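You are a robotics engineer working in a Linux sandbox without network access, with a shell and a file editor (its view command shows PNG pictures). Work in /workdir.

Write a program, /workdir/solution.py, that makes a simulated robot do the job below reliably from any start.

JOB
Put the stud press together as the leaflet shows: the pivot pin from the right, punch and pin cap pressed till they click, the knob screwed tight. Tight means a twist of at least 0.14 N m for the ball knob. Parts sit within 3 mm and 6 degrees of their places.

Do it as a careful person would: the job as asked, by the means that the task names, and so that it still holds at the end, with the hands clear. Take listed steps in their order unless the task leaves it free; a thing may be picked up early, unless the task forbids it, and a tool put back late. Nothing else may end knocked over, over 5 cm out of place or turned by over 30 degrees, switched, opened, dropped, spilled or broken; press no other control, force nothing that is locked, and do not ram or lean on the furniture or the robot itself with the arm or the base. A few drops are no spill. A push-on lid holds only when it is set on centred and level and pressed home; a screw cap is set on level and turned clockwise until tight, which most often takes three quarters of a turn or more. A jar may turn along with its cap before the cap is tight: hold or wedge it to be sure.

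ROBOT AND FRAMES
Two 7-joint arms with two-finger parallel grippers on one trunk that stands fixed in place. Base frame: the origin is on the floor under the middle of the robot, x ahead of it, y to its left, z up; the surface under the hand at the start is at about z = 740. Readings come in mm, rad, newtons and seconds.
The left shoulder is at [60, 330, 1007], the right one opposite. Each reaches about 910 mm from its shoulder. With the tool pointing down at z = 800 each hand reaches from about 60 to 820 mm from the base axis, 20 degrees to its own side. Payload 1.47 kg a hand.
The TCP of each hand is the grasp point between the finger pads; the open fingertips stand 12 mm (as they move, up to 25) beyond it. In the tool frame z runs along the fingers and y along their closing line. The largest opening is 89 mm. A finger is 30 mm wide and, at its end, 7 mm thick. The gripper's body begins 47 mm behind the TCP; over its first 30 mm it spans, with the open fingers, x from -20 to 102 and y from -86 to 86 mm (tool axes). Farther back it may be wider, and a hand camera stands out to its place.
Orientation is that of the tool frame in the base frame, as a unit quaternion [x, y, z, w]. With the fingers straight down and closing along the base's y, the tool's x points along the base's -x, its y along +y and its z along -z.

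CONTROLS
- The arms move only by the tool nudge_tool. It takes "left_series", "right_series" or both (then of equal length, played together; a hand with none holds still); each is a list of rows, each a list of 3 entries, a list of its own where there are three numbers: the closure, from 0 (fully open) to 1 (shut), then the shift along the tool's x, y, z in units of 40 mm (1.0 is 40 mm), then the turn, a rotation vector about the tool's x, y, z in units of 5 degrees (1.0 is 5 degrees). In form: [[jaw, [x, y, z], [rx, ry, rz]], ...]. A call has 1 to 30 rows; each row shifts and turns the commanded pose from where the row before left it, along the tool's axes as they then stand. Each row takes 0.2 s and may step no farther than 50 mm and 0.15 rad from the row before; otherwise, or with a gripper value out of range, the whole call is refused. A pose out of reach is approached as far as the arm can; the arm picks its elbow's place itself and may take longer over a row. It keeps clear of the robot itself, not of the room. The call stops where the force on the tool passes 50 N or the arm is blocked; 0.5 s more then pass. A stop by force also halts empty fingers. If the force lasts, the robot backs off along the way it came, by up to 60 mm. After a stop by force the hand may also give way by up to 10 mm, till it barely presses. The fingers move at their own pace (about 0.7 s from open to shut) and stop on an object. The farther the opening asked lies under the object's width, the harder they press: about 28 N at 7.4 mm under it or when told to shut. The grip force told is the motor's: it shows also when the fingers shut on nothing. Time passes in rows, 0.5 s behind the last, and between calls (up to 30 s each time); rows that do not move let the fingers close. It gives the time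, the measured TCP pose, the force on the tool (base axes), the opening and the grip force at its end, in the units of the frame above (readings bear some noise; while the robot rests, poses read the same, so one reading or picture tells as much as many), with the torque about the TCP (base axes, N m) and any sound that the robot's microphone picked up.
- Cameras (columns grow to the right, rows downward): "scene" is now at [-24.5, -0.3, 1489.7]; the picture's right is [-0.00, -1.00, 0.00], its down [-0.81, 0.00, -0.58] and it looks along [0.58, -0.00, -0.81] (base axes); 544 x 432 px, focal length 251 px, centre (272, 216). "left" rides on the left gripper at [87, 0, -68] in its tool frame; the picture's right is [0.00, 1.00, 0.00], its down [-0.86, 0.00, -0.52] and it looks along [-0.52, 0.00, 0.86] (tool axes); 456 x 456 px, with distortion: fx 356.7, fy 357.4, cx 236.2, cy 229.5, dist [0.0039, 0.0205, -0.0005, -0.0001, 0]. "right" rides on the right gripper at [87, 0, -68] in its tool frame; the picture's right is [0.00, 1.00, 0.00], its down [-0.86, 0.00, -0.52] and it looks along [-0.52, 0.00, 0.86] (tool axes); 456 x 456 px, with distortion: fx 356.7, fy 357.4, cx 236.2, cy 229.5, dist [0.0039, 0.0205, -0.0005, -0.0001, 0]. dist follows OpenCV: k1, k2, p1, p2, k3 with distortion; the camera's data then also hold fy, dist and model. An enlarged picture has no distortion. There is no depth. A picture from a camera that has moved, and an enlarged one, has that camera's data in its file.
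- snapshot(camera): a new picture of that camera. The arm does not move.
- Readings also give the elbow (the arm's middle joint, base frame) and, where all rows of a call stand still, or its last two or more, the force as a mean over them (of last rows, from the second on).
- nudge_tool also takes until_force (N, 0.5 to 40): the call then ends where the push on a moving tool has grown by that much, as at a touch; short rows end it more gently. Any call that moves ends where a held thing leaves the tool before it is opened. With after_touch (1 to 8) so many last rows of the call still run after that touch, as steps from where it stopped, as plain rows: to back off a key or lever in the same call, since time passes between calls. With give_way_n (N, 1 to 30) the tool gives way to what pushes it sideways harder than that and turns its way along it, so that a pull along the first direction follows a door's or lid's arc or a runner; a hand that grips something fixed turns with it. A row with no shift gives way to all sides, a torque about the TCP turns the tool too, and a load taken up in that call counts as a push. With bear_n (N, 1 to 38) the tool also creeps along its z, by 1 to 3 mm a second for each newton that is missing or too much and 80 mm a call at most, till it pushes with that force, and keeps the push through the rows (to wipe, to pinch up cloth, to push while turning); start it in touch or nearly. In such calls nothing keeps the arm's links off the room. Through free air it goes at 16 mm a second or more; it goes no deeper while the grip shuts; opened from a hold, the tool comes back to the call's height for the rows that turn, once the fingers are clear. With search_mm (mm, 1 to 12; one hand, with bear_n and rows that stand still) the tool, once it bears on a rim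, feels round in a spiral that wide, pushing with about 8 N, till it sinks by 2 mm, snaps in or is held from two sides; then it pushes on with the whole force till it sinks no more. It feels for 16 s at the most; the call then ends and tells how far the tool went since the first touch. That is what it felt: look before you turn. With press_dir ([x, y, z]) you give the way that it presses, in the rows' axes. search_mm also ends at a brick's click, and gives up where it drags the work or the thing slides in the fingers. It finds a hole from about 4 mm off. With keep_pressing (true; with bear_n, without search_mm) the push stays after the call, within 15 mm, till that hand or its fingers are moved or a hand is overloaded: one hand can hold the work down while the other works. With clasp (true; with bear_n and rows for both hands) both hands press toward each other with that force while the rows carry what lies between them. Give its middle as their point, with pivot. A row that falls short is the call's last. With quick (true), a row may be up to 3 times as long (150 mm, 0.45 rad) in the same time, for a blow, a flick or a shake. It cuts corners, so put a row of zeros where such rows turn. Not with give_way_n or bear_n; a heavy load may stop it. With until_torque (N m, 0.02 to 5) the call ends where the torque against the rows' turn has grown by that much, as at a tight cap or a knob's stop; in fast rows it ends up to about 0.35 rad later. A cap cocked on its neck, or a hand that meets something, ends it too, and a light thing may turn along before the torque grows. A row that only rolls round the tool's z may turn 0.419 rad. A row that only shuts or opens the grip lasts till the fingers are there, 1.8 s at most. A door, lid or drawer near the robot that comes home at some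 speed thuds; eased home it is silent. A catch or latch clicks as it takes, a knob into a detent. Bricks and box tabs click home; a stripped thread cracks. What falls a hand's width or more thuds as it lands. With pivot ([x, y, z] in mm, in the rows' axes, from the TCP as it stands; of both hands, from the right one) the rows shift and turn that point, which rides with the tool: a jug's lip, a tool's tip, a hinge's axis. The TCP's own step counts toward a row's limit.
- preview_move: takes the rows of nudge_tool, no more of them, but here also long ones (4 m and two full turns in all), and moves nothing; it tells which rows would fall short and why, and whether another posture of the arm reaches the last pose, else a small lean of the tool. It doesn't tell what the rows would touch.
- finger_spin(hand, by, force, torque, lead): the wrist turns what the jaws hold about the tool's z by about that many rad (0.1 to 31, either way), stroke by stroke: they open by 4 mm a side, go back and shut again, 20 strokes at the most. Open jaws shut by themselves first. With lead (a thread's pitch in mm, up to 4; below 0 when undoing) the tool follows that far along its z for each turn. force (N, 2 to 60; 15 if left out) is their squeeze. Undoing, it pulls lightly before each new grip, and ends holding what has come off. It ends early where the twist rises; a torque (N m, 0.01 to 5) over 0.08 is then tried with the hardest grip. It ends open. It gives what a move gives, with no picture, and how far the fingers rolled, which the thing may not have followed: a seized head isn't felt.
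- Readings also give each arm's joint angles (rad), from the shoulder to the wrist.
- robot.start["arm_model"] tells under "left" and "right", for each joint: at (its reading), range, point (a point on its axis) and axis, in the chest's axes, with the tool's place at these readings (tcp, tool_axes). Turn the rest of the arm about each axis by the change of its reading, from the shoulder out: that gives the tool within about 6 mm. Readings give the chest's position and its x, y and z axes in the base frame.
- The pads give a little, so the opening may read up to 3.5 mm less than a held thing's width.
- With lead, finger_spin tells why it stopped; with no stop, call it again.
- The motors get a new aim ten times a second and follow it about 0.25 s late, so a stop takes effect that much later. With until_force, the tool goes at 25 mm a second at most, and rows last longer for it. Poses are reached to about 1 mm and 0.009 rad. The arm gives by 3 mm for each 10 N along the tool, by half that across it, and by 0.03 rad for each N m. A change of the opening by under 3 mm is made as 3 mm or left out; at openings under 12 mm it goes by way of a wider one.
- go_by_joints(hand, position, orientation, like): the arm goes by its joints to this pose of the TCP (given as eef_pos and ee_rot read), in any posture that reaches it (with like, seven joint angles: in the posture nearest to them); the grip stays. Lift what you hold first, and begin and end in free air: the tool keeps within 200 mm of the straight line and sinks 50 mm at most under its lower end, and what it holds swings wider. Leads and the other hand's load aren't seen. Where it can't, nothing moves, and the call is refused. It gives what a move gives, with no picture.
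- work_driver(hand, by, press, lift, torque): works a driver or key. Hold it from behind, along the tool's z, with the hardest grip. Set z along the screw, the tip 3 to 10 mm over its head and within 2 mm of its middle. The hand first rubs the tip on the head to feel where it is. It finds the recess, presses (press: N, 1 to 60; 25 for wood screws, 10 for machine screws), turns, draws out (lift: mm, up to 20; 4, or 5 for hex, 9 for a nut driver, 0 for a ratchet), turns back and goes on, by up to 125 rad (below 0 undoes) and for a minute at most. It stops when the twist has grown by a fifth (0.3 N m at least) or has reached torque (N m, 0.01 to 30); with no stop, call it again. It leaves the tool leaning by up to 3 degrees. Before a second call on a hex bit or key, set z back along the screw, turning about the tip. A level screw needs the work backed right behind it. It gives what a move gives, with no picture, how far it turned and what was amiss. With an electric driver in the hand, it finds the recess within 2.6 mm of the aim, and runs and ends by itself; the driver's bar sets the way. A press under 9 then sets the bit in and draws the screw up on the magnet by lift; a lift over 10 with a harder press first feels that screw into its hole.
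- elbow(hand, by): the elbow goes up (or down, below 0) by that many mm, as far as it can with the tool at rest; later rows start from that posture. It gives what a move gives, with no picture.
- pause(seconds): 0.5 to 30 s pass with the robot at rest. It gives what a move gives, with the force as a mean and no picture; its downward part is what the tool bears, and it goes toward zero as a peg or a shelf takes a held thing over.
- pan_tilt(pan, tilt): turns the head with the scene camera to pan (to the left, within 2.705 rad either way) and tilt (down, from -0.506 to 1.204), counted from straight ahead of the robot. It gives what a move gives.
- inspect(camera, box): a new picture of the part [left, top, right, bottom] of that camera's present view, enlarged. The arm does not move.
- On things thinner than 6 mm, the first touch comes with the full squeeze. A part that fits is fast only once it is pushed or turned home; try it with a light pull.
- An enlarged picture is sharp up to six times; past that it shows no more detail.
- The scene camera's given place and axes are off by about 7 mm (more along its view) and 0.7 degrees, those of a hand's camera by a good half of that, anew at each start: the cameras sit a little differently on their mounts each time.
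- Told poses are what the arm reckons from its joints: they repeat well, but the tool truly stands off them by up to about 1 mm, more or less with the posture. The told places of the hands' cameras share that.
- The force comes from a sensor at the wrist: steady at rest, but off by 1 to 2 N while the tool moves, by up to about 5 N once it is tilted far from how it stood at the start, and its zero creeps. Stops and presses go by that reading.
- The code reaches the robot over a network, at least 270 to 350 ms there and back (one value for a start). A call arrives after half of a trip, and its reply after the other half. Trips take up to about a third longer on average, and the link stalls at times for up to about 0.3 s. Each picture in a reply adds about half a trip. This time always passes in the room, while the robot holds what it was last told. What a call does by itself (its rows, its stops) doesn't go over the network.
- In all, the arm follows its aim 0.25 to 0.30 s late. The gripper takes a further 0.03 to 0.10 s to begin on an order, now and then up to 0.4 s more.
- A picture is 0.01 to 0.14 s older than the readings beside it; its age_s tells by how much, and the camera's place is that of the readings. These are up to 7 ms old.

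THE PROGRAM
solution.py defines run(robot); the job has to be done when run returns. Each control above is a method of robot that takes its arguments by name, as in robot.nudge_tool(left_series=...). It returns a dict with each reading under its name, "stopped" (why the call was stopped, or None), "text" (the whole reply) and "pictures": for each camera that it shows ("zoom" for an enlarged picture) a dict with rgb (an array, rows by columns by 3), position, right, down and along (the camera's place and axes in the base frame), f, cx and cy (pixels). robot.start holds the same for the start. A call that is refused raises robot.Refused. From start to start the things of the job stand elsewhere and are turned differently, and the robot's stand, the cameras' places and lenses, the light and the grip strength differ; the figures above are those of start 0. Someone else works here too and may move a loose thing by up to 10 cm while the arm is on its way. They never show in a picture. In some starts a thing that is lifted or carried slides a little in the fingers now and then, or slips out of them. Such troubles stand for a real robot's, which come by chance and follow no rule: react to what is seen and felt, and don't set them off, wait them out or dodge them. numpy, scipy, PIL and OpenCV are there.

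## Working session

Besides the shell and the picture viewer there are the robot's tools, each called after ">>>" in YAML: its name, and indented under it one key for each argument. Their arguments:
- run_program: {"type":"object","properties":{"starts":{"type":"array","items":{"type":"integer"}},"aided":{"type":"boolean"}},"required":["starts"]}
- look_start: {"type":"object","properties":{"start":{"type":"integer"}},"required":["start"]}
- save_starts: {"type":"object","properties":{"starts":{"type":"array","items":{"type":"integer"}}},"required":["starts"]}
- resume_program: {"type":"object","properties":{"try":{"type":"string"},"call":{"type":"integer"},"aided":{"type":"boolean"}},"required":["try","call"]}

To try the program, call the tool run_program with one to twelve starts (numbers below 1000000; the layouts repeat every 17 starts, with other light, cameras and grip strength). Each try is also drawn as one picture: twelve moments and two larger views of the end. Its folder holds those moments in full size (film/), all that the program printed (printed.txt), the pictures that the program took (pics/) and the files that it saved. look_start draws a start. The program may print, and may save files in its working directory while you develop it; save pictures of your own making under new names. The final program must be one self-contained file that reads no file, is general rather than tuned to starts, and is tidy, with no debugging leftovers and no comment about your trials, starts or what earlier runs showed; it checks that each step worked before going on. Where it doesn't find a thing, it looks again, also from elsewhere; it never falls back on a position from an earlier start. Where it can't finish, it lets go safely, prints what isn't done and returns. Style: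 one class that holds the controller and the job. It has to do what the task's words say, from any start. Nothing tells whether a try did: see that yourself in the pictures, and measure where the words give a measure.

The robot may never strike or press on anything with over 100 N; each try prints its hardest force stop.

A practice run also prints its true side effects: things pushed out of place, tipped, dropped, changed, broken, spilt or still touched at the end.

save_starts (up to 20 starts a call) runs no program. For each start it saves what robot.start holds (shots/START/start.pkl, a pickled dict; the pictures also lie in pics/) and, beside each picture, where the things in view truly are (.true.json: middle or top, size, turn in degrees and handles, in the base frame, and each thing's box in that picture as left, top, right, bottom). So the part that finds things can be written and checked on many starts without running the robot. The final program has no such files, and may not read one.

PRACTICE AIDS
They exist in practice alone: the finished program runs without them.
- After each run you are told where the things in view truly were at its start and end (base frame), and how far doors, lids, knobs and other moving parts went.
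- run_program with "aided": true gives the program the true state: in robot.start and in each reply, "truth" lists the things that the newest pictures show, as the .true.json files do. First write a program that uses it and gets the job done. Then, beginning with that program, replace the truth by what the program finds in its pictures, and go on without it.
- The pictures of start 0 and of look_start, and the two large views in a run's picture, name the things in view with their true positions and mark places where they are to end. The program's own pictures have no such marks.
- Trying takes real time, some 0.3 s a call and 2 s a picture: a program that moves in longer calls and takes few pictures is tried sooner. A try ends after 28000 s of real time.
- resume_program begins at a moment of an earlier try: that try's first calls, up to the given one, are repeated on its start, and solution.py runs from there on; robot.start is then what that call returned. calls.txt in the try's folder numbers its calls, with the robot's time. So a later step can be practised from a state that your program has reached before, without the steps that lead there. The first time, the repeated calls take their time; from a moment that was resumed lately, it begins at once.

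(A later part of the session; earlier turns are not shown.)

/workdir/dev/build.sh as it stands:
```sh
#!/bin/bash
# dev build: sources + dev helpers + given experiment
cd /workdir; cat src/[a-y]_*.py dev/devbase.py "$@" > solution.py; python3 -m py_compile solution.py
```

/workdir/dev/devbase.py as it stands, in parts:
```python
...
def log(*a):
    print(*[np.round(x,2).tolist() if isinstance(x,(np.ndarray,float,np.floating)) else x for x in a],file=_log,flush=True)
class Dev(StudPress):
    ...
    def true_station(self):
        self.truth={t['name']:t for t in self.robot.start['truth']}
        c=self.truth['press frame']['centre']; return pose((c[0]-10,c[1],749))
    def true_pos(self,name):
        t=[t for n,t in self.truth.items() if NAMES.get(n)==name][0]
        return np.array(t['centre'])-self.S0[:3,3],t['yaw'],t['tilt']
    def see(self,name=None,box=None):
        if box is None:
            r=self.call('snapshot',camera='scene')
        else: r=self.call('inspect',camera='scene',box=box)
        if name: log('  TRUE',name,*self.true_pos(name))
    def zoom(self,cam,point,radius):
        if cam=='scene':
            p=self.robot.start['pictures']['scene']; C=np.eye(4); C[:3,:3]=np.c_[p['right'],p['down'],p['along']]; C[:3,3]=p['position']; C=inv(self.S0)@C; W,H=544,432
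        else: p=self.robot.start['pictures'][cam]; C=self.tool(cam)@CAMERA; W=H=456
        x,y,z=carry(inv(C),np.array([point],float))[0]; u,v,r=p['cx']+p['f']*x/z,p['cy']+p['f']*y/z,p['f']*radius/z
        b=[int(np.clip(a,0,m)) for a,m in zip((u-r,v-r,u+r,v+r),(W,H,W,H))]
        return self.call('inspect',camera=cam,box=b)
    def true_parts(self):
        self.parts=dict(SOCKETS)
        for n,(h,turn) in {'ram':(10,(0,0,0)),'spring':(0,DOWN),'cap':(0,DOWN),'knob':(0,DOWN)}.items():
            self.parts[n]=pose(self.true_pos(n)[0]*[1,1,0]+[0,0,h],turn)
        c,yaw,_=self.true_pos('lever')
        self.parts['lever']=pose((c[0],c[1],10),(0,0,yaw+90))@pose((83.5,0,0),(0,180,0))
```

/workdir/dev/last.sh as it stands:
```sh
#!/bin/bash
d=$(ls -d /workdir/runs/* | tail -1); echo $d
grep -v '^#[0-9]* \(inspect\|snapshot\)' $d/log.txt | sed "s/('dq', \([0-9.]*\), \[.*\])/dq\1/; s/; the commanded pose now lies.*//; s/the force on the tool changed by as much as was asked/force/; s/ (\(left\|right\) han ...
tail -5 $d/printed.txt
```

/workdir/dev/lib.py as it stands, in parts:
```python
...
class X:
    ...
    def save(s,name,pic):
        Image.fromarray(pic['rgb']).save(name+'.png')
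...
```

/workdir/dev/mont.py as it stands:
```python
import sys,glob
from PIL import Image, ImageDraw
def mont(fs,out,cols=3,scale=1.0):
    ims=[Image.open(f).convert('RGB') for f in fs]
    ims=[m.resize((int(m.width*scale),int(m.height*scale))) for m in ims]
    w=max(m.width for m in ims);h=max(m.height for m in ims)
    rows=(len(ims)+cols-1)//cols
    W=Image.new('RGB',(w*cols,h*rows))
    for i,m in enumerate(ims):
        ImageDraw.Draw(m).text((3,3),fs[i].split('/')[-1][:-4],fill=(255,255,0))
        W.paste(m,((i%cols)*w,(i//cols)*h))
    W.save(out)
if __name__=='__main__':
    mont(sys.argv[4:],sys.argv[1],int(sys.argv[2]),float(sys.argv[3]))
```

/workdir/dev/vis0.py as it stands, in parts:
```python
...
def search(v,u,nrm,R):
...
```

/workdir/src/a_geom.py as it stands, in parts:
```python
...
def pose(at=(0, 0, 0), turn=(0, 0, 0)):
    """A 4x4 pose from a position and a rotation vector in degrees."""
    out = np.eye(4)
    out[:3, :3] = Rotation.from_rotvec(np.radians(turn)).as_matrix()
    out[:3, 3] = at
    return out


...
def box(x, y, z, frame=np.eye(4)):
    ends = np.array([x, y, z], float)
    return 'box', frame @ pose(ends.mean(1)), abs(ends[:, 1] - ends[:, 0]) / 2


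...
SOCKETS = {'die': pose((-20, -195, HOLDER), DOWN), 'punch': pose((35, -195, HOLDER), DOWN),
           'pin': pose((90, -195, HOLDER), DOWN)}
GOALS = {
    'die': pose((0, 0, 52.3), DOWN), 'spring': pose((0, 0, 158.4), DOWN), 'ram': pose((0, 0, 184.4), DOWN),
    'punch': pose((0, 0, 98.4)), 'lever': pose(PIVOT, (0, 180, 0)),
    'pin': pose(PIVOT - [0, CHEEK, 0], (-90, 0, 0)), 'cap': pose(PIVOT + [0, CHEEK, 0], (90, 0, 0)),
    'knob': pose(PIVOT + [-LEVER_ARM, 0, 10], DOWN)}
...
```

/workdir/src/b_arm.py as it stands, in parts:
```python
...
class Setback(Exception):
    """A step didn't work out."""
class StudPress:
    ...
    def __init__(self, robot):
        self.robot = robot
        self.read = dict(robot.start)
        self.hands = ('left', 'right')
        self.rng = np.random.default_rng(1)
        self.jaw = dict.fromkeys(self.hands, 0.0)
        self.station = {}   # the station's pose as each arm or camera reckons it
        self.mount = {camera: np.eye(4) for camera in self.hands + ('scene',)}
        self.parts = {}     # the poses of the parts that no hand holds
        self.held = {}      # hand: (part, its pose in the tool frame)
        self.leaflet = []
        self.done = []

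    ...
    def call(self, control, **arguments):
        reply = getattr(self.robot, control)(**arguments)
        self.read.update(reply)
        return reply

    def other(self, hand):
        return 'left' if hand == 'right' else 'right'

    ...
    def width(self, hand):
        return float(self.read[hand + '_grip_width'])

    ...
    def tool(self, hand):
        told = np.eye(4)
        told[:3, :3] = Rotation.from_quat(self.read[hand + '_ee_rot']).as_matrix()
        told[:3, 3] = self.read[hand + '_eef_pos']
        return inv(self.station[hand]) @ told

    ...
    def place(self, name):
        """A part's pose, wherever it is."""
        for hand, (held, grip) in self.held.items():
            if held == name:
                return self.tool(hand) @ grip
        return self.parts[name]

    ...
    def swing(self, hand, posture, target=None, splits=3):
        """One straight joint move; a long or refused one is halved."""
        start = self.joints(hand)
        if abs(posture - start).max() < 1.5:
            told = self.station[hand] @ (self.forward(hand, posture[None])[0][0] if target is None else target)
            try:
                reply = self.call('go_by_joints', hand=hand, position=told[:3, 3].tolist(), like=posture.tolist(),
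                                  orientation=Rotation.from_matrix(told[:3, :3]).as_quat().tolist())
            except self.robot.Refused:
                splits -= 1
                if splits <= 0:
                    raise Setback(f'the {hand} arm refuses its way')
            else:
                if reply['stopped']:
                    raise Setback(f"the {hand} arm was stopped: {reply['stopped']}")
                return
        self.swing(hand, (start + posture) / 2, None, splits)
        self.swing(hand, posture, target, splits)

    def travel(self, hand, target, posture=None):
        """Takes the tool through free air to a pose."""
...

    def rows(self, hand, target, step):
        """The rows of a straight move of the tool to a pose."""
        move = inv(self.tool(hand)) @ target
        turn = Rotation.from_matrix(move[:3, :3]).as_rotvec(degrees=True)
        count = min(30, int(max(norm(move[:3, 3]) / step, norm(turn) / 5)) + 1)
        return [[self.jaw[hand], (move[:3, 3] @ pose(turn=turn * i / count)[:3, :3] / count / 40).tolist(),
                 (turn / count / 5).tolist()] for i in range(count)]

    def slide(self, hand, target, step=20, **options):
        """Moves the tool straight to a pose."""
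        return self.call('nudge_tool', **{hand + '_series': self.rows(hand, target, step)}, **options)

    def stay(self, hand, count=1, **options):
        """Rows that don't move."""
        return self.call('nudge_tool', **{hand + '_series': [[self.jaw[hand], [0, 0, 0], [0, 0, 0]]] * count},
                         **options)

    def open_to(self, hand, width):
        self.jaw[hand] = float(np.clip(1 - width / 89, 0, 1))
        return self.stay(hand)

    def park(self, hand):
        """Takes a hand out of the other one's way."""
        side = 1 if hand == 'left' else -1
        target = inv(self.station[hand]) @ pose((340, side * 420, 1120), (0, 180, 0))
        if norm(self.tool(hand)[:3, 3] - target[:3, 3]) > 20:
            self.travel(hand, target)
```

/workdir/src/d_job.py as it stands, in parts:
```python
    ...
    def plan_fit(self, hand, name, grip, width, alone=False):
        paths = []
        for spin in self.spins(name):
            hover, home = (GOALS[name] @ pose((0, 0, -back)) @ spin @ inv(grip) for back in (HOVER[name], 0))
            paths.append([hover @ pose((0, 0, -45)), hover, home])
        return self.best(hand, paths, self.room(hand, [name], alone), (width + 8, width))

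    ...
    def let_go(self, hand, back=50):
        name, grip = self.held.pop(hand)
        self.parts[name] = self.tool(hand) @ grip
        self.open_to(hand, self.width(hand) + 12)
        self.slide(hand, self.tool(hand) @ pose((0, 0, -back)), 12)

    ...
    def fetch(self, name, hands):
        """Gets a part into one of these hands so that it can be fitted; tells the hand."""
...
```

```bash
cd /workdir && dev/last.sh
```

```text
/workdir/runs/013_start10
#1 t2 go_by l [-129.9, 410.3, 371.1] w 88.8 F [0.0, 0.1, 0.4]  dq0.04 
#2 t4 go_by r [-131.4, -431.7, 371.7] w 88.8 F [-0.1, 0.3, -0.3]  dq0.04 
===== die
#3 t7 nudge l [-129.8, 409.9, 371.1] w 44.0 F [0.0, 0.0, 0.2]   
#4 t9 go_by l [-103.8, 331.0, 519.4] w 44.0 F [0.1, -0.6, 0.1]  dq0.07 
#5 t12 go_by l [-55.8, 118.8, 529.2] w 44.0 F [0.1, 0.1, 0.2]  dq0.02 
#6 t14 go_by l [-19.9, -85.3, 335.7] w 44.0 F [-0.1, 0.0, 0.1]  dq0.02 
#7 t16 go_by l [-80.6, -195.0, 84.9] w 44.0 F [-0.1, 0.2, -0.1]  dq0.04 
#8 t18 nudge l [-37.0, -194.9, 69.7] w 44.0 F [-0.1, 0.1, 0.2]   
#9 t19 nudge l [-27.6, -195.0, 66.4] w 44.0 F [-0.1, 0.3, 0.1]   
#10 t20 nudge l [-27.9, -195.2, 66.6] w 23.6 F [-0.1, 0.1, 0.4]   
#11 t22 nudge l [-27.9, -195.1, 111.5] w 23.6 F [0.1, -0.4, -0.5]   
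  TRUE die [-20.0, -195.0, 87.0] -90.0 0
  BELIEF [-19.68, -195.15, 87.08]
#14 t25 go_by l [-140.9, -194.6, 273.0] w 23.6 F [-0.2, 0.0, -0.4]  dq0.03 
#15 t27 go_by l [-89.4, -103.2, 109.7] w 23.6 F [0.0, 0.2, -0.6]  dq0.01 
#16 t29 go_by l [-36.2, -35.9, 109.2] w 23.6 F [0.0, -0.1, -0.8]  dq0.01 
#17 t31 nudge l [-5.0, -5.3, 93.7] w 23.6 F [0.1, -0.1, -0.5]   
  TRUE die [0.0, 1.0, 70.0] -45.0 0
  BELIEF [0.66, 0.41, 69.22]
#20 t33 nudge l [-5.2, -5.3, 86.0] w 23.6 F [-0.2, -0.2, 0.0] {'until_force': 4}  stopped in row 5: force
  TRUE die [0.0, 1.0, 62.0] -45.0 0
  BELIEF [0.68, 0.62, 61.62]
#23 t36 nudge l [-5.2, -5.4, 85.9] w 35.2 F [-0.1, 0.0, 0.2]   
#24 t38 nudge l [-38.9, -38.8, 102.5] w 35.2 F [0.4, 0.1, -0.2]   
  TRUE die [0.0, 0.0, 52.0] -44.0 0
  BELIEF [0.68, 0.62, 61.62]
===== spring
#27 t41 nudge l [-38.7, -38.7, 102.5] w 46.4 F [0.5, 0.0, -0.1]   
#28 t43 go_by l [-91.5, -189.2, 133.0] w 46.4 F [0.0, 0.0, -0.1]  dq0.03 
#29 t45 go_by l [-46.6, -300.0, 378.2] w 46.4 F [0.0, 0.1, -0.2]  dq0.06 
#30 t48 go_by l [31.7, 177.5, 327.5] w 46.4 F [-0.2, -0.1, 0.0]  dq0.06 
#31 t50 go_by l [31.8, 176.6, 86.9] w 46.4 F [-0.1, 0.0, -0.1]  dq0.02 
#32 t51 nudge l [31.9, 177.6, 41.8] w 46.4 F [0.0, -0.2, 0.3]   
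#33 t52 nudge l [32.3, 177.3, 32.3] w 46.4 F [-0.2, -0.1, 0.1]   
#34 t54 nudge l [32.8, 177.2, 32.0] w 25.2 F [-0.1, -0.1, 0.3]   
#35 t55 nudge l [31.8, 177.1, 77.1] w 25.2 F [0.0, 0.0, -0.2]   
  TRUE spring [32.0, 177.0, 58.0] 178.0 0
  BELIEF [31.86, 177.08, 45.1]
#38 t58 go_by l [32.1, 177.1, 237.2] w 25.2 F [-0.1, 0.2, 0.0]  dq0.03 
#39 t60 go_by l [24.5, 83.9, 259.4] w 25.2 F [-0.3, -0.2, 0.0]  dq0.03 
#40 t62 go_by l [0.4, -0.1, 315.7] w 25.2 F [-0.1, 0.1, -0.1]  dq0.05 
#41 t64 go_by l [0.2, -0.3, 244.9] w 25.2 F [0.0, -0.3, 0.0]  dq0.04 
#42 t66 nudge l [0.1, -0.1, 200.9] w 25.2 F [-0.1, 0.3, 0.0]   
  TRUE spring [0.0, 0.0, 182.0] 44.0 0
  BELIEF [0.29, -0.23, 168.9]
#45 t69 nudge l [0.0, -0.3, 190.1] w 25.2 F [-0.3, 0.4, 0.8] {'until_force': 4}  stopped in row 5: force
  TRUE spring [0.0, 0.0, 171.0] 44.0 0
  BELIEF [-0.13, -0.43, 158.1]
#48 t71 nudge l [0.2, -0.3, 190.1] w 37.2 F [0.1, 0.0, 0.0]   
#49 t73 nudge l [0.0, 0.4, 240.4] w 37.2 F [0.0, -0.4, 0.2]   
  TRUE spring [0.0, 0.0, 171.0] 44.0 0
  BELIEF [-0.13, -0.43, 158.1]
===== ram
#52 t76 go_by l [1.2, 1.0, 310.3] w 37.2 F [0.1, 0.1, -0.1]  dq0.03 
#53 t78 go_by l [-6.0, 277.1, 365.3] w 37.2 F [0.4, -0.1, 0.4]  dq0.02 
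#54 t81 go_by l [-130.2, 410.1, 371.1] w 37.2 F [0.0, 0.1, 0.4]  dq0.01 
#55 t83 nudge r [-131.2, -431.4, 372.5] w 39.2 F [0.1, -0.2, 0.4]   
#56 t85 go_by r [-102.9, -128.1, 384.3] w 39.2 F [0.2, -0.3, 0.4]  dq0.04 
#57 t87 go_by r [-85.0, 105.7, 150.8] w 39.2 F [0.6, -0.3, 0.2]  dq0.06 
#58 t88 nudge r [-84.8, 103.7, 106.0] w 39.2 F [0.3, -0.1, 0.1]   
#59 t90 nudge r [-85.5, 106.0, 96.8] w 39.2 F [0.1, -0.1, 0.3]   
#60 t91 nudge r [-85.3, 105.8, 97.0] w 18.8 F [0.3, -0.8, 0.7]   
#61 t93 nudge r [-85.7, 105.3, 140.9] w 18.8 F [0.6, 0.1, -2.5]   
#62 t96 go_by r [-85.5, 105.5, 211.4] w 18.8 F [0.4, -0.1, -2.2]  dq0.03 
#63 t98 go_by r [-116.3, 58.3, 207.5] w 18.8 F [0.7, 0.2, -2.3]  dq0.04 
#64 t100 go_by r [-29.9, 0.2, 289.8] w 18.8 F [0.7, 0.0, -1.7]  dq0.0 
#65 t102 nudge l [-129.9, 410.0, 370.8] w 48.0 F [0.1, 0.0, -0.1]   
#66 t104 go_by l [-29.8, 166.6, 289.6] w 48.0 F [-0.3, -0.1, 0.3]  dq0.0 
#67 t105 nudge l [-29.4, 121.3, 289.6] w 48.0 F [0.0, 0.0, 0.5]   
#68 t107 nudge l [-29.7, 112.1, 289.4] w 48.0 F [-0.2, 0.0, 0.5]   
#69 t108 nudge l [-30.4, 112.8, 288.9] w 27.6 F [0.7, 1.8, 0.2]   
#70 t110 nudge r [-29.5, -0.8, 293.0] w 31.2 F [0.5, -0.2, 0.0]   
#71 t112 nudge r [-30.5, -50.2, 289.8] w 31.2 F [0.8, 0.0, -0.2]   
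  TRUE ram [-31.0, 48.0, 292.0] 3.0 87
  BELIEF [-30.33, 86.8, 289.13]
#74 t116 go_by r [-39.3, -125.4, 339.5] w 31.2 F [0.8, 0.0, 0.0]  dq0.02 
#75 t118 go_by r [-56.1, -214.2, 355.5] w 31.2 F [1.2, -0.2, -0.4]  dq0.01 
#76 t120 go_by r [-82.3, -319.8, 357.0] w 31.2 F [0.6, 0.1, -0.1]  dq0.01 
#77 t122 go_by r [-131.6, -431.1, 372.6] w 31.2 F [0.4, 0.2, -0.2]  dq0.02 
  File "solution.py", line 700, in run
    s.travel(h,plan.path[0],plan.posture); s.slide(h,plan.path[1],10)
               ~~~~~~~~~^^^
TypeError: 'NoneType' object is not subscriptable
```

```bash
cd /workdir && ls runs/013_start10/pics | grep png | tr '\n' ' '; python3 dev/mont.py /tmp/m.png 3 0.9 $(ls runs/013_start10/pics/*zoom*.png | head -9)
```

```text
000_left.png 000_right.png 000_scene.png 015_zoom.png 016_scene.png 022_zoom.png 023_scene.png 025_zoom.png 026_scene.png 029_zoom.png 030_scene.png 042_zoom.png 043_scene.png 050_zoom.png 051_scene.png 053_zoom.png 054_scene.png 057_zoom.png 058_scene.png 085_zoom.png 086_scene.png 
```

View /tmp/m.png

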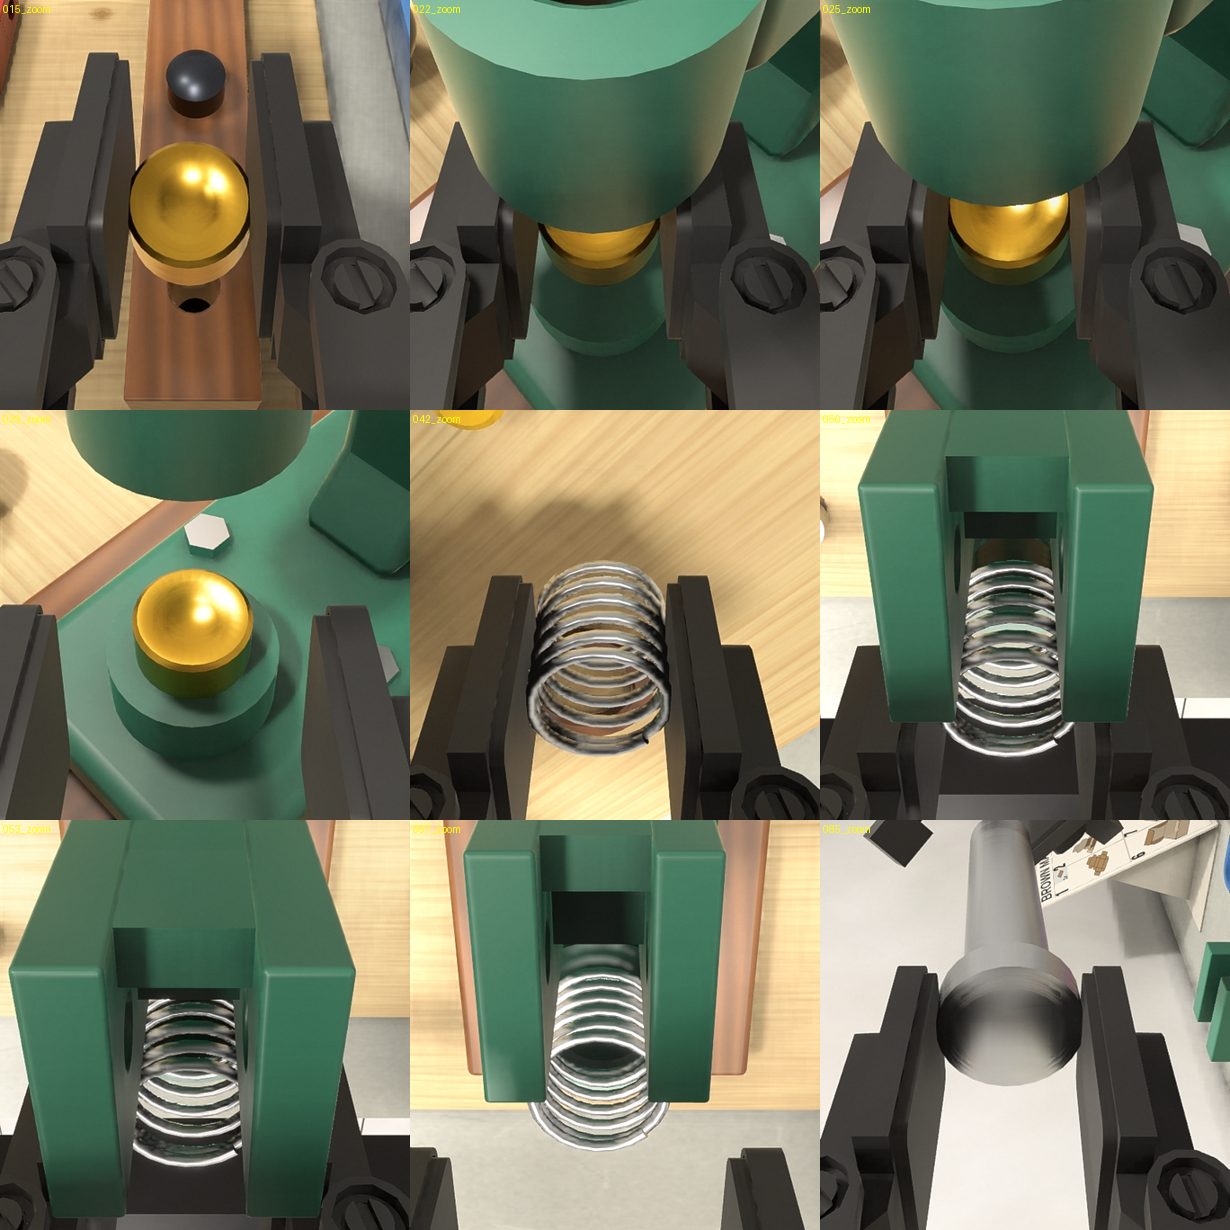

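```bash
cd /workdir && cat > dev/e2.py <<'EOF'
def look(s,h,name,r=40):
    p=s.place(name)[:3,3]; s.zoom(h,p,r); s.see(name); log('  BELIEF',(s.place(name))[:3,3])
def left(s,h,name):
    return (inv(GOALS[name])@s.place(name))[:3,3]*-1
def seat(s,h,name,home,force=10):
    ax=GOALS[name][:3,2]
    s.slide(h,pose(ax*3)@home,3,until_force=6); log('left',left(s,h,name))
    if left(s,h,name)[2]>1.2:
        s.stay(h,2,bear_n=force,search_mm=3,press_dir=(ax@s.tool(h)[:3,:3]).tolist()); log('left',left(s,h,name))
        s.stay(h,3,give_way_n=1); log('left',left(s,h,name))
def run(robot):
    s=Dev(robot); S=s.S0=s.true_station()
    s.station={'left':S,'right':S@pose((1.2,1.3,-1.3))}
    s.true_parts(); s.leaflet=[box((190,480),(60,520),(-9,260))]
    s.park('left'); s.park('right')
    for name in ('die','spring','ram'):
        log('=====',name)
        h=s.fetch(name,s.hands)
        s.park(s.other(h))
        plan=s.plan_fit(h,name,s.held[h][1],s.width(h))
        s.travel(h,plan.path[0],plan.posture); s.slide(h,plan.path[1],10)
        look(s,h,name)
        seat(s,h,name,plan.path[2])
        look(s,h,name)
        if name=='ram':
            s.stay(h,8,bear_n=20); log('left',left(s,h,name)); look(s,h,name); s.see('spring')
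            s.stay(h,3,give_way_n=1); log('left',left(s,h,name))
        s.let_go(h); look(s,h,name)
    log('===== punch')
    h=s.fetch('punch',s.hands); look(s,h,'punch')
    s.see('ram')
    _pickle.dump({k:v for k,v in s.__dict__.items() if k not in('robot','read')}|{'read':{k:v for k,v in s.read.items() if k!='pictures'}},open('state.pkl','wb'))
EOF
dev/build.sh dev/e2.py; sed -i 's/^grep -v .*log.txt |/grep -v "^#[0-9]* \\(inspect\\|snapshot\\)${Q:+\\|go_by.*dq., 0.[01]}" $d\/log.txt | grep -v "${Q:-xxxx}" |/' dev/last.sh; cat dev/last.sh
```

```text
#!/bin/bash
d=$(ls -d /workdir/runs/* | tail -1); echo $d
grep -v "^#[0-9]* \(inspect\|snapshot\)${Q:+\|go_by.*dq., 0.[01]}" $d/log.txt | grep -v "${Q:-xxxx}" | sed "s/('dq', \([0-9.]*\), \[.*\])/dq\1/; s/; the commanded pose now lies.*//; s/the force on the tool changed by as much as was asked/force/; s/ (\(left\|right\) hand)//" | cut -c1-${W:-230} | tail -n +${1:-1}
tail -5 $d/printed.txt
```

>>> run_program:
  starts: [10]
  aided: true

```text
start 10: the program crashed; ended at 107 s after 64 calls; force stops 0; side effects: none; picture: runs/014_start10/film.png
truly, at the start (base frame, mm): cup die middle [450.0, -185.0, 791.0], turned -90.0 degrees; return spring middle [502.0, 187.0, 762.0], turned 178.0 degrees; press ram middle [385.0, 115.0, 797.0], turned 103.0 degrees; press lever middle [476.0, -105.0, 765.0], turned -90.0 degrees; pivot pin middle [560.0, -185.0, 777.0], turned 90.0 degrees; stud punch middle [505.0, -185.0, 792.0], turned -90.0 degrees; pin cap middle [458.0, 190.0, 756.0], turned -12.0 degrees; ball knob middle [468.0, 122.0, 768.0], turned 131.0 degrees; press frame middle [480.0, 10.0, 857.0], turned -90.0 degrees; press board middle [475.0, 10.0, 765.0], turned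 -90.0 degrees; folded teal t-shirt middle [485.0, 386.0, 770.0], turned -89.0 degrees; yellow t-shirt middle [410.0, -377.0, 766.0], its own corners (two of the hem, then the upper outer ends) [[466.0, -332.0, 760.0], [463.0, -364.0, 745.0], [407.0, -349.0, 745.0], [464.0, -481.0, 745.0]], the middle of its top edge [376.0, -393.0, 748.0], 23% lying open; folded teal t-shirt middle [491.0, 391.0, 750.0], turned -91.0 degrees
truly, at the end (base frame, mm): cup die middle [470.0, 10.0, 801.0], turned -45.0 degrees; return spring middle [471.0, 10.0, 920.0], turned 43.0 degrees; press ram middle [386.0, 117.0, 797.0], turned 106.0 degrees; press lever middle [477.0, -105.0, 765.0], turned -90.0 degrees; pin cap middle [458.0, 190.0, 756.0], turned -12.0 degrees; ball knob middle [468.0, 122.0, 768.0], turned 131.0 degrees; press frame middle [480.0, 10.0, 857.0], turned -90.0 degrees; press board middle [475.0, 10.0, 765.0], turned -90.0 degrees; folded teal t-shirt middle [485.0, 386.0, 770.0], turned -89.0 degrees; folded teal t-shirt middle [491.0, 391.0, 750.0], turned -91.0 degrees; stud press leaflet middle [776.0, 308.0, 873.0], turned -87.0 degrees
Traceback (most recent call last):
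  File "solution.py", line 704, in run
    h=s.fetch(name,s.hands)
  File "solution.py", line 636, in fetch
    self.pass_over(hand, grips)
    ~~~~~~~~~~~~~~^^^^^^^^^^^^^
  File "solution.py", line 614, in pass_over
    self.pick(taker, name, *grips[k])
    ~~~~~~~~~^^^^^^^^^^^^^^^^^^^^^^^^
  File "solution.py", line 582, in pick
    raise Setback(f'missed the {name}')
<run_path>.Setback: missed the ram
```

```bash
cd /workdir && W=330 Q='go_by.*dq[0-9.]* $\|nudge.*\]   $' dev/last.sh
```

```text
/workdir/runs/014_start10
===== die
  TRUE die [-1.0, 0.0, 69.0] -45.0 1
  BELIEF [-0.2, 0.14, 69.43]
#18 t34 nudge l [-5.6, -5.6, 76.1] w 23.6 F [0.1, 0.2, 0.8] {'until_force': 6}  stopped in row 7: force
left [-0.05, 0.23, -0.66]
  TRUE die [0.0, 0.0, 52.0] -45.0 1
  BELIEF [0.05, 0.23, 51.64]
  TRUE die [0.0, 0.0, 52.0] -45.0 0
  BELIEF [0.05, 0.23, 51.64]
===== spring
  TRUE spring [1.0, 0.0, 181.0] 43.0 0
  BELIEF [-0.1, -0.23, 168.3]
#40 t66 nudge l [0.1, -0.7, 189.8] w 25.2 F [-0.9, 0.8, 4.8] {'until_force': 6}  
left [-0.16, -0.76, -0.6]
  TRUE spring [1.0, 0.0, 171.0] 43.0 0
  BELIEF [0.16, -0.76, 157.8]
  TRUE spring [1.0, 0.0, 171.0] 43.0 0
  BELIEF [0.16, -0.76, 157.8]
===== ram
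#56 t91 nudge r [-85.6, 105.0, 140.9] w 0.0 F [0.1, 0.2, 0.4]   stopped in row 3: the held thing left the tool; the commanded pose is now the measured one
    self.pick(taker, name, *grips[k])
    ~~~~~~~~~^^^^^^^^^^^^^^^^^^^^^^^^
  File "solution.py", line 582, in pick
    raise Setback(f'missed the {name}')
<run_path>.Setback: missed the ram
```

```bash
cd /workdir && cat > dev/last.sh <<'EOF'
#!/bin/bash
# usage: last.sh [run-dir-prefix] ; env A=1 shows all moves, W width, F=from pattern
d=$(ls -d /workdir/runs/${1}* | tail -1); echo $d
python3 - "$d" <<'PY'
import sys,re,os
d=sys.argv[1]; A=os.environ.get('A'); W=int(os.environ.get('W',250)); F=os.environ.get('F'); N=int(os.environ.get('N',400))
on=not F; n=0
for l in open(d+'/log.txt'):
    l=l.rstrip()
    if F and re.search(F,l): on=True
    if not on or re.match(r'#\d+ (inspect|snapshot)',l): continue
    m=re.search(r"\('dq', ([\d.]+), \[.*\]\)",l)
    l=re.sub(r"\('dq', ([\d.]+), \[.*\]\)",r'dq\1',l)
    if not A and (re.search(r'dq0\.[01]\d*$',l) or re.search(r'nudge .*F \[[^\]]*\]$',l)): continue
    l=re.sub(r'; the commanded pose now lies.*','',l).replace('the force on the tool changed by as much as was asked','force').replace(' (left hand)','').replace(' (right hand)','')
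    print(re.sub(r'  +',' ',l.replace(', ',' '))[:W]); n+=1
    if n>=N: break
PY
tail -3 $d/printed.txt
EOF
A=1 F='= ram' dev/last.sh | tail -18; tail -22 runs/014_start10/calls.txt | cut -c1-200 | head -8
```

```text
#50 t81 nudge r [-131.2 -431.4 372.5] w 39.2 F [0.4 0.0 -0.1]
#51 t83 go_by r [-102.4 -127.9 384.2] w 39.2 F [0.0 -0.3 -0.2] dq0.04
#52 t85 go_by r [-84.8 105.0 150.4] w 39.2 F [0.6 -0.1 0.2] dq0.05
#53 t86 nudge r [-85.0 104.9 107.0] w 39.2 F [0.1 -0.4 0.3]
#54 t88 nudge r [-85.6 105.6 94.8] w 39.2 F [0.6 0.0 0.4]
#55 t89 nudge r [-85.5 105.4 95.1] w 18.8 F [0.2 -0.9 0.3]
#56 t91 nudge r [-85.6 105.0 140.9] w 0.0 F [0.1 0.2 0.4] stopped in row 3: the held thing left the tool; the commanded pose is now the measured one
#57 t94 go_by r [-85.5 105.6 211.6] w 0.0 F [0.4 -0.2 0.2] dq0.03
#58 t96 go_by r [-117.0 59.1 208.0] w 0.0 F [0.7 -0.5 0.2] dq0.04
#59 t98 go_by r [-29.9 -0.7 289.8] w 0.0 F [0.8 -0.2 0.1] dq0.0
#60 t100 nudge l [-130.1 409.7 370.5] w 48.0 F [0.2 -0.1 0.1]
#61 t102 go_by l [-29.9 165.5 290.0] w 48.0 F [0.0 -0.1 0.0] dq0.0
#62 t104 nudge l [-29.7 121.1 289.9] w 48.0 F [0.0 -0.2 0.3]
#63 t105 nudge l [-29.3 110.6 289.8] w 48.0 F [0.0 0.1 0.2]
#64 t107 nudge l [-29.2 110.9 289.8] w 0.0 F [0.0 0.1 0.1]
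  File "solution.py", line 582, in pick
    raise Setback(f'missed the {name}')
<run_path>.Setback: missed the ram
43 69.0 s nudge_tool
44 70.8 s nudge_tool
45 71.2 s inspect
46 71.7 s snapshot
47 73.8 s go_by_joints
48 76.4 s go_by_joints
49 78.9 s go_by_joints
50 80.6 s nudge_tool
```

```bash
cd /workdir && python3 - <<'EOF'
p='src/b_arm.py'; s=open(p).read()
s=s.replace("""        self.station = {}   #""","""        self.aim = {}       # the commanded tool poses in the base frame, where they are known
        self.station = {}   #""")
s=s.replace("""                if reply['stopped']:
                    raise Setback(f"the {hand} arm was stopped: {reply['stopped']}")
                return
""","""                self.aim[hand] = None if reply['stopped'] else told
                self.check_hold(hand)
                if reply['stopped']:
                    raise Setback(f"the {hand} arm was stopped: {reply['stopped']}")
                return
""")
old=s[s.index("    def rows(self, hand"):s.index("    def open_to(")]
new='''    def nudge(self, hand, rows, **options):
        reply = self.call('nudge_tool', **{hand + '_series': rows}, **options)
        if reply['stopped'] or 'bear_n' in options or 'give_way_n' in options:
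            self.aim[hand] = None
        self.check_hold(hand)
        return reply

    def slide(self, hand, target, step=20, **options):
        """Moves the tool straight to a pose; tells whether it got there unstopped."""
        start = self.tool(hand) if self.aim.get(hand) is None else inv(self.station[hand]) @ self.aim[hand]
        move = inv(start) @ target
        turn = Rotation.from_matrix(move[:3, :3]).as_rotvec(degrees=True)
        count = min(30, int(max(norm(move[:3, 3]) / step, norm(turn) / 5)) + 1)
        rows = [[self.jaw[hand], (move[:3, 3] @ pose(turn=turn * i / count)[:3, :3] / count / 40).tolist(),
                 (turn / count / 5).tolist()] for i in range(count)]
        self.aim[hand] = self.station[hand] @ target
        return not self.nudge(hand, rows, **options)['stopped']

    def stay(self, hand, count=1, **options):
        """Rows that don't move."""
        return self.nudge(hand, [[self.jaw[hand], [0, 0, 0], [0, 0, 0]]] * count, **options)

    def check_hold(self, hand):
        if hand in self.held and self.width(hand) < 3:
            raise Setback(f'the {self.held.pop(hand)[0]} slipped out')

'''
s=s.replace(old,new)
open(p,'w').write(s)
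p='dev/e2.py'; s=open(p).read()
s=s.replace("        h=s.fetch(name,s.hands)\n","        h=fetch(s,name)\n").replace("h=s.fetch('punch',s.hands)","h=fetch(s,'punch')")
s=s.replace("def run(robot):","""def fetch(s,name,hands=None):
    at=s.parts[name]
    for i in range(3):
        try: return s.fetch(name,hands or s.hands)
        except Setback as e:
            log('SETBACK',e); s.park('left'); s.park('right'); s.see(name)
            s.parts[name]=at
            if name not in SOCKETS: at[:2,3]=s.true_pos(name)[0][:2]
def run(robot):""")
open(p,'w').write(s)
EOF
dev/build.sh dev/e2.py
```

```text
(no output)
```

>>> run_program:
  starts: [10]
  aided: true

```text
start 10: the program ran to its end; ended at 211 s after 121 calls; force stops 0; side effects: press spring on the floor; press punch is still touched; picture: runs/015_start10/film.png
truly, at the start (base frame, mm): cup die middle [450.0, -185.0, 791.0], turned -90.0 degrees; return spring middle [502.0, 187.0, 762.0], turned 178.0 degrees; press ram middle [385.0, 115.0, 797.0], turned 103.0 degrees; press lever middle [476.0, -105.0, 765.0], turned -90.0 degrees; pivot pin middle [560.0, -185.0, 777.0], turned 90.0 degrees; stud punch middle [505.0, -185.0, 792.0], turned -90.0 degrees; pin cap middle [458.0, 190.0, 756.0], turned -12.0 degrees; ball knob middle [468.0, 122.0, 768.0], turned 131.0 degrees; press frame middle [480.0, 10.0, 857.0], turned -90.0 degrees; press board middle [475.0, 10.0, 765.0], turned -90.0 degrees; folded teal t-shirt middle [485.0, 386.0, 770.0], turned -89.0 degrees; yellow t-shirt middle [410.0, -377.0, 766.0], its own corners (two of the hem, then the upper outer ends) [[466.0, -332.0, 760.0], [463.0, -364.0, 745.0], [407.0, -349.0, 745.0], [464.0, -481.0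, 745.0]], the middle of its top edge [376.0, -393.0, 748.0], 23% lying open; folded teal t-shirt middle [491.0, 391.0, 750.0], turned -91.0 degrees
truly, at the end (base frame, mm): cup die middle [470.0, 10.0, 801.0], turned -39.0 degrees; return spring middle [-942.0, -785.0, 13.0], turned 81.0 degrees; press ram middle [381.0, -91.0, 761.0], turned -65.0 degrees; press lever middle [477.0, -106.0, 765.0], turned -89.0 degrees; pivot pin middle [560.0, -185.0, 777.0], turned 90.0 degrees; stud punch middle [441.0, -17.0, 1040.0], turned -179.0 degrees; pin cap middle [458.0, 190.0, 756.0], turned -12.0 degrees; ball knob middle [468.0, 122.0, 768.0], turned 131.0 degrees; press frame middle [480.0, 10.0, 857.0], turned -90.0 degrees; press board middle [475.0, 10.0, 765.0], turned -90.0 degrees; folded teal t-shirt middle [485.0, 386.0, 770.0], turned -89.0 degrees; folded teal t-shirt middle [491.0, 391.0, 750.0], turned -91.0 degrees
```

```bash
cd /workdir && W=330 dev/last.sh
```

```text
/workdir/runs/015_start10
===== die
 TRUE die [-1.0 -1.0 70.0] -39.0 3
 BELIEF [0.17 -0.06 69.28]
#18 t34 nudge l [-5.3 -5.4 76.3] w 23.6 F [0.3 0.2 0.5] {'until_force': 6} stopped in row 7: force
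left [-0.47 0.46 -0.42]
 TRUE die [0.0 0.0 52.0] -39.0 0
 BELIEF [0.47 0.46 51.88]
 TRUE die [0.0 0.0 52.0] -39.0 0
 BELIEF [0.47 0.46 51.88]
===== spring
 TRUE spring [0.0 1.0 183.0] 44.0 0
 BELIEF [0.07 0.66 167.7]
#40 t66 nudge l [-0.1 -0.7 188.6] w 24.8 F [-0.4 0.0 2.7] {'until_force': 6}
left [0.23 -0.64 -1.8]
 TRUE spring [0.0 0.0 171.0] 44.0 0
 BELIEF [-0.23 -0.64 156.6]
 TRUE spring [0.0 0.0 171.0] 44.0 0
 BELIEF [-0.23 -0.64 156.6]
===== ram
 TRUE ram [3.0 3.0 237.0] -147.0 177
 BELIEF [-0.35 0.15 275.9]
#76 t130 nudge l [0.4 0.0 296.8] w 27.6 F [0.2 0.0 -1.6] {'until_force': 6} stopped in row 5: force
left [-0.3 0.05 86.9]
#77 t139 nudge l [-1.4 2.4 270.4] w 27.6 F [0.1 0.3 -1.7] {'bear_n': 10 'search_mm': 3 'press_dir': [0.0 0.0 1.0]} the left tool went since the first touch: [-1.3 2.7 -26.2] | stopped in row 2: it sank and bears again or is held from two sides; the commanded pose is now the measured one
left [1.3 2.55 60.5]
#78 t141 nudge l [-1.4 2.2 270.6] w 27.6 F [0.1 0.3 -2.2] {'give_way_n': 1}
left [1.3 2.35 60.7]
 TRUE ram [5.0 5.0 206.0] -146.0 177
 BELIEF [-1.3 2.35 245.1]
#81 t144 nudge l [0.9 1.2 270.1] w 27.6 F [-1.2 2.2 16.6] {'bear_n': 20}
left [-1.46 1.3 60.21]
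 TRUE ram [6.0 4.0 206.0] -147.0 177
 BELIEF [1.46 1.3 244.61]
 TRUE spring [6.0 6.0 171.0] 41.0 0
#85 t147 nudge l [1.0 0.9 270.1] w 27.6 F [-0.9 1.7 16.4] {'give_way_n': 1}
left [-1.56 0.95 60.21]
#87 t151 nudge l [-1.9 2.1 307.2] w 39.2 F [0.1 0.1 0.0] heard: thud thud
 TRUE ram [-89.0 -101.0 12.0] -65.0 93
 BELIEF [1.56 0.95 244.61]
===== punch
 TRUE punch [-29.0 -27.0 291.0] -179.0 90
 BELIEF [-30.05 -26.15 290.45]
 TRUE ram [-89.0 -101.0 12.0] -65.0 93
```

```bash
cd /workdir
cat dev/vis0.py | head -80; ls runs/005_start10/pics runs/006_start10/pics | grep png | tr '\n' ' '
```

```text
import json,glob,numpy as np,cv2
from scipy.spatial.transform import Rotation as Rot
from scipy.ndimage import map_coordinates
from PIL import Image
def pose(p=(0,0,0),r=(0,0,0)):
    T=np.eye(4); T[:3,:3]=Rot.from_rotvec(np.radians(r)).as_matrix(); T[:3,3]=p; return T
def carry(T,p): return p@T[:3,:3].T+T[:3,3]
inv=np.linalg.inv
def box(x,y,z): 
    b=np.array([x,y,z],float); return ('box',pose(b.mean(1)),np.abs(b[:,1]-b[:,0])/2)
def lathe(prof,T=np.eye(4)): return ('lathe',T,np.array(prof,float))  # (z,r), z rising on the outside
def solids(shapes,T=np.eye(4)):
    out=[]
    for k,S,d in shapes:
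        if k=='box': out.append(('box',T@S,d))
        else:
            for (z0,r0),(z1,r1) in zip(d,d[1:]):
                if z1>z0: out.append(('cyl',T@S@pose((0,0,(z0+z1)/2)),np.array([min(r0,r1)]*2+[(z1-z0)/2])))
    return out
def hidden(pts,eye,sol):
    h=np.zeros(len(pts),bool)
    for k,T,half in sol:
        Ti=inv(T); o=carry(Ti,pts); d=carry(Ti,eye)-o+1e-9; e=half-0.3
        a=(-e-o)/d;b=(e-o)/d; lo=np.minimum(a,b);hi=np.maximum(a,b)
        if k=='cyl':
            A=(d[:,:2]**2).sum(1);B=(o[:,:2]*d[:,:2]).sum(1);C=(o[:,:2]**2).sum(1)-e[0]**2
            D=B*B-A*C; s=np.sqrt(np.maximum(D,0))
            lo[:,0]=lo[:,1]=(-B-s)/A; hi[:,0]=hi[:,1]=(-B+s)/A
        h|=np.maximum(lo.max(1),0)<np.minimum(hi.min(1),1)
    return h
def outline(shapes,eye,n=16):
    P=[];Tn=[];V=[]
    t=(np.arange(n)+.5)/n
    for k,S,d in shapes:
        e=carry(inv(S),eye); p=[];g=[];v=[]
        if k=='box':
            for ax in range(3):
                for s1 in(-1,1):
                    for s2 in(-1,1):
                        q=np.zeros((n,3)); q[:,ax]=(2*t-1)*d[ax]; q[:,(ax+1)%3]=s1*d[(ax+1)%3]; q[:,(ax+2)%3]=s2*d[(ax+2)%3]
                        p.append(q); g.append(np.tile(np.eye(3)[ax],(n,1))); v.append(np.full(n,s1*e[(ax+1)%3]>d[(ax+1)%3] or s2*e[(ax+2)%3]>d[(ax+2)%3]))
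        else:
            a=np.arange(3*n)*2*np.pi/(3*n); c=np.c_[np.cos(a),np.sin(a),0*a]
            seg=np.diff(d,axis=0); seg/=np.linalg.norm(seg,axis=1)[:,None]
            for i,(z,r) in enumerate(d):
                if r==0: continue
                q=c*r+[0,0,z]; f=np.zeros(len(a),bool)
                for dz,dr in seg[max(i-1,0):i+1]: f|=((c*dz+[0,0,-dr])*(e-q)).sum(1)>0
                p.append(q);g.append(np.c_[-c[:,1],c[:,0],0*a]);v.append(f)
            for (z0,r0),(z1,r1) in zip(d,d[1:]):
                if z1-z0>2.5:
                    cs=(r0+(r1-r0)/(z1-z0)*(e[2]-z0))/np.hypot(*e[:2])
                    for s in(-1,1):
                        b=np.arctan2(e[1],e[0])+s*np.arccos(np.clip(cs,-1,1)); u=np.array([np.cos(b),np.sin(b),0])
                        q0=u*r0+[0,0,z0];q1=u*r1+[0,0,z1]
                        p.append(q0+t[:,None]*(q1-q0));g.append(np.tile((q1-q0)/np.linalg.norm(q1-q0),(n,1)));v.append(np.full(n,abs(cs)<1))
        P.append(carry(S,np.vstack(p)));Tn.append(np.vstack(g)@S[:3,:3].T);V.append(np.concatenate(v))
    return np.vstack(P),np.vstack(Tn),np.concatenate(V)
def load(f):
    c=json.load(open(f[:-4]+'.json')); rgb=np.array(Image.open(f).convert('RGB'))
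    if 'dist' in c:
        K=np.array([[c['f'],0,c['cx']],[0,c['fy'],c['cy']],[0,0,1]]);K2=K.copy();K2[1,1]=c['f']
        rgb=cv2.undistort(rgb,K,np.array(c['dist'],float),None,K2)
    T=np.eye(4);T[:3,:3]=Rot.from_matrix(np.array([c['right'],c['down'],c['along']]).T).as_matrix();T[:3,3]=c['position']
    return dict(T=T,f=c['f'],c=np.array([c['cx'],c['cy']])-0.5,rgb=rgb,img=cv2.GaussianBlur(np.sqrt(rgb.astype(np.float32))*16,(0,0),0.8),name=f)
def proj(v,T,p):
    q=carry(T,p); return q[:,:2]/q[:,2:]*v['f']+v['c']
def search(v,u,nrm,R):
    s=np.arange(-R-1,R+1.1,0.5); tan=nrm[:,::-1]*[1,-1]
    prof=0
    for k in(-2,0,2):
        xy=(u[:,None]+nrm[:,None]*s[None,:,None]+tan[:,None]*k).astype(np.float32)
        prof=prof+cv2.remap(v['img'],xy[...,0],xy[...,1],cv2.INTER_CUBIC,borderMode=cv2.BORDER_REPLICATE)/3
    g=np.linalg.norm(prof[:,2:]-prof[:,:-2],axis=2); s=s[1:-1]
    pk=(g[:,1:-1]>=g[:,:-2])&(g[:,1:-1]>g[:,2:])
    sc=pk*np.minimum(g[:,1:-1],12)*np.exp(-0.5*(s[1:-1]/(0.6*R))**2)
    i=sc.argmax(1)+1; r=np.arange(len(u)); a,b,c=g[r,i-1],g[r,i],g[r,i+1]
    return s[i]+0.25*(a-c)/np.minimum(a-2*b+c,-1e-6),np.where(sc.max(1)>0,b,0)
def fit(model,views,x0,sig,reach=(12,8,5,3,2,2),occl=lambda x:[]):
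    """model(x,v)->(shapes, T cam<-model)"""
000_left.png 000_right.png 000_scene.png 005_right.png 006_zoom.png 007_zoom.png 008_zoom.png 009_zoom.png 014_right.png 015_zoom.png 016_zoom.png 017_zoom.png 018_zoom.png 000_left.png 000_right.png 000_scene.png 004_right.png 005_zoom.png 007_right.png 011_right.png 012_zoom.png 014_zoom.png 015_zoom.png 019_right.png 020_zoom.png 021_zoom.png 022_zoom.png 024_zoom.png 028_left.png 029_zoom.png 030_zoom.png 031_zoom.png 032_zoom.png 
```

```bash
cd /workdir && python3 - <<'EOF'
from PIL import Image, ImageDraw
ims=[]
for n in (0,3,8,9,11,13,14,1):
    im=Image.open(f'shots/{n}/pics/000_scene.png').convert('RGB').crop((150,110,390,290)).resize((480,360),Image.BICUBIC); ImageDraw.Draw(im).text((3,3),str(n),fill='red'); ims.append(im)
M=Image.new('RGB',(480*3,360*3))
for i,im in enumerate(ims): M.paste(im,(480*(i%3),360*(i//3)))
M.paste(Image.open('shots/14/pics/000_left.png').resize((360,360)),(960,720))
M.save('/tmp/m.png')
EOF
```

```text
(no output)
```

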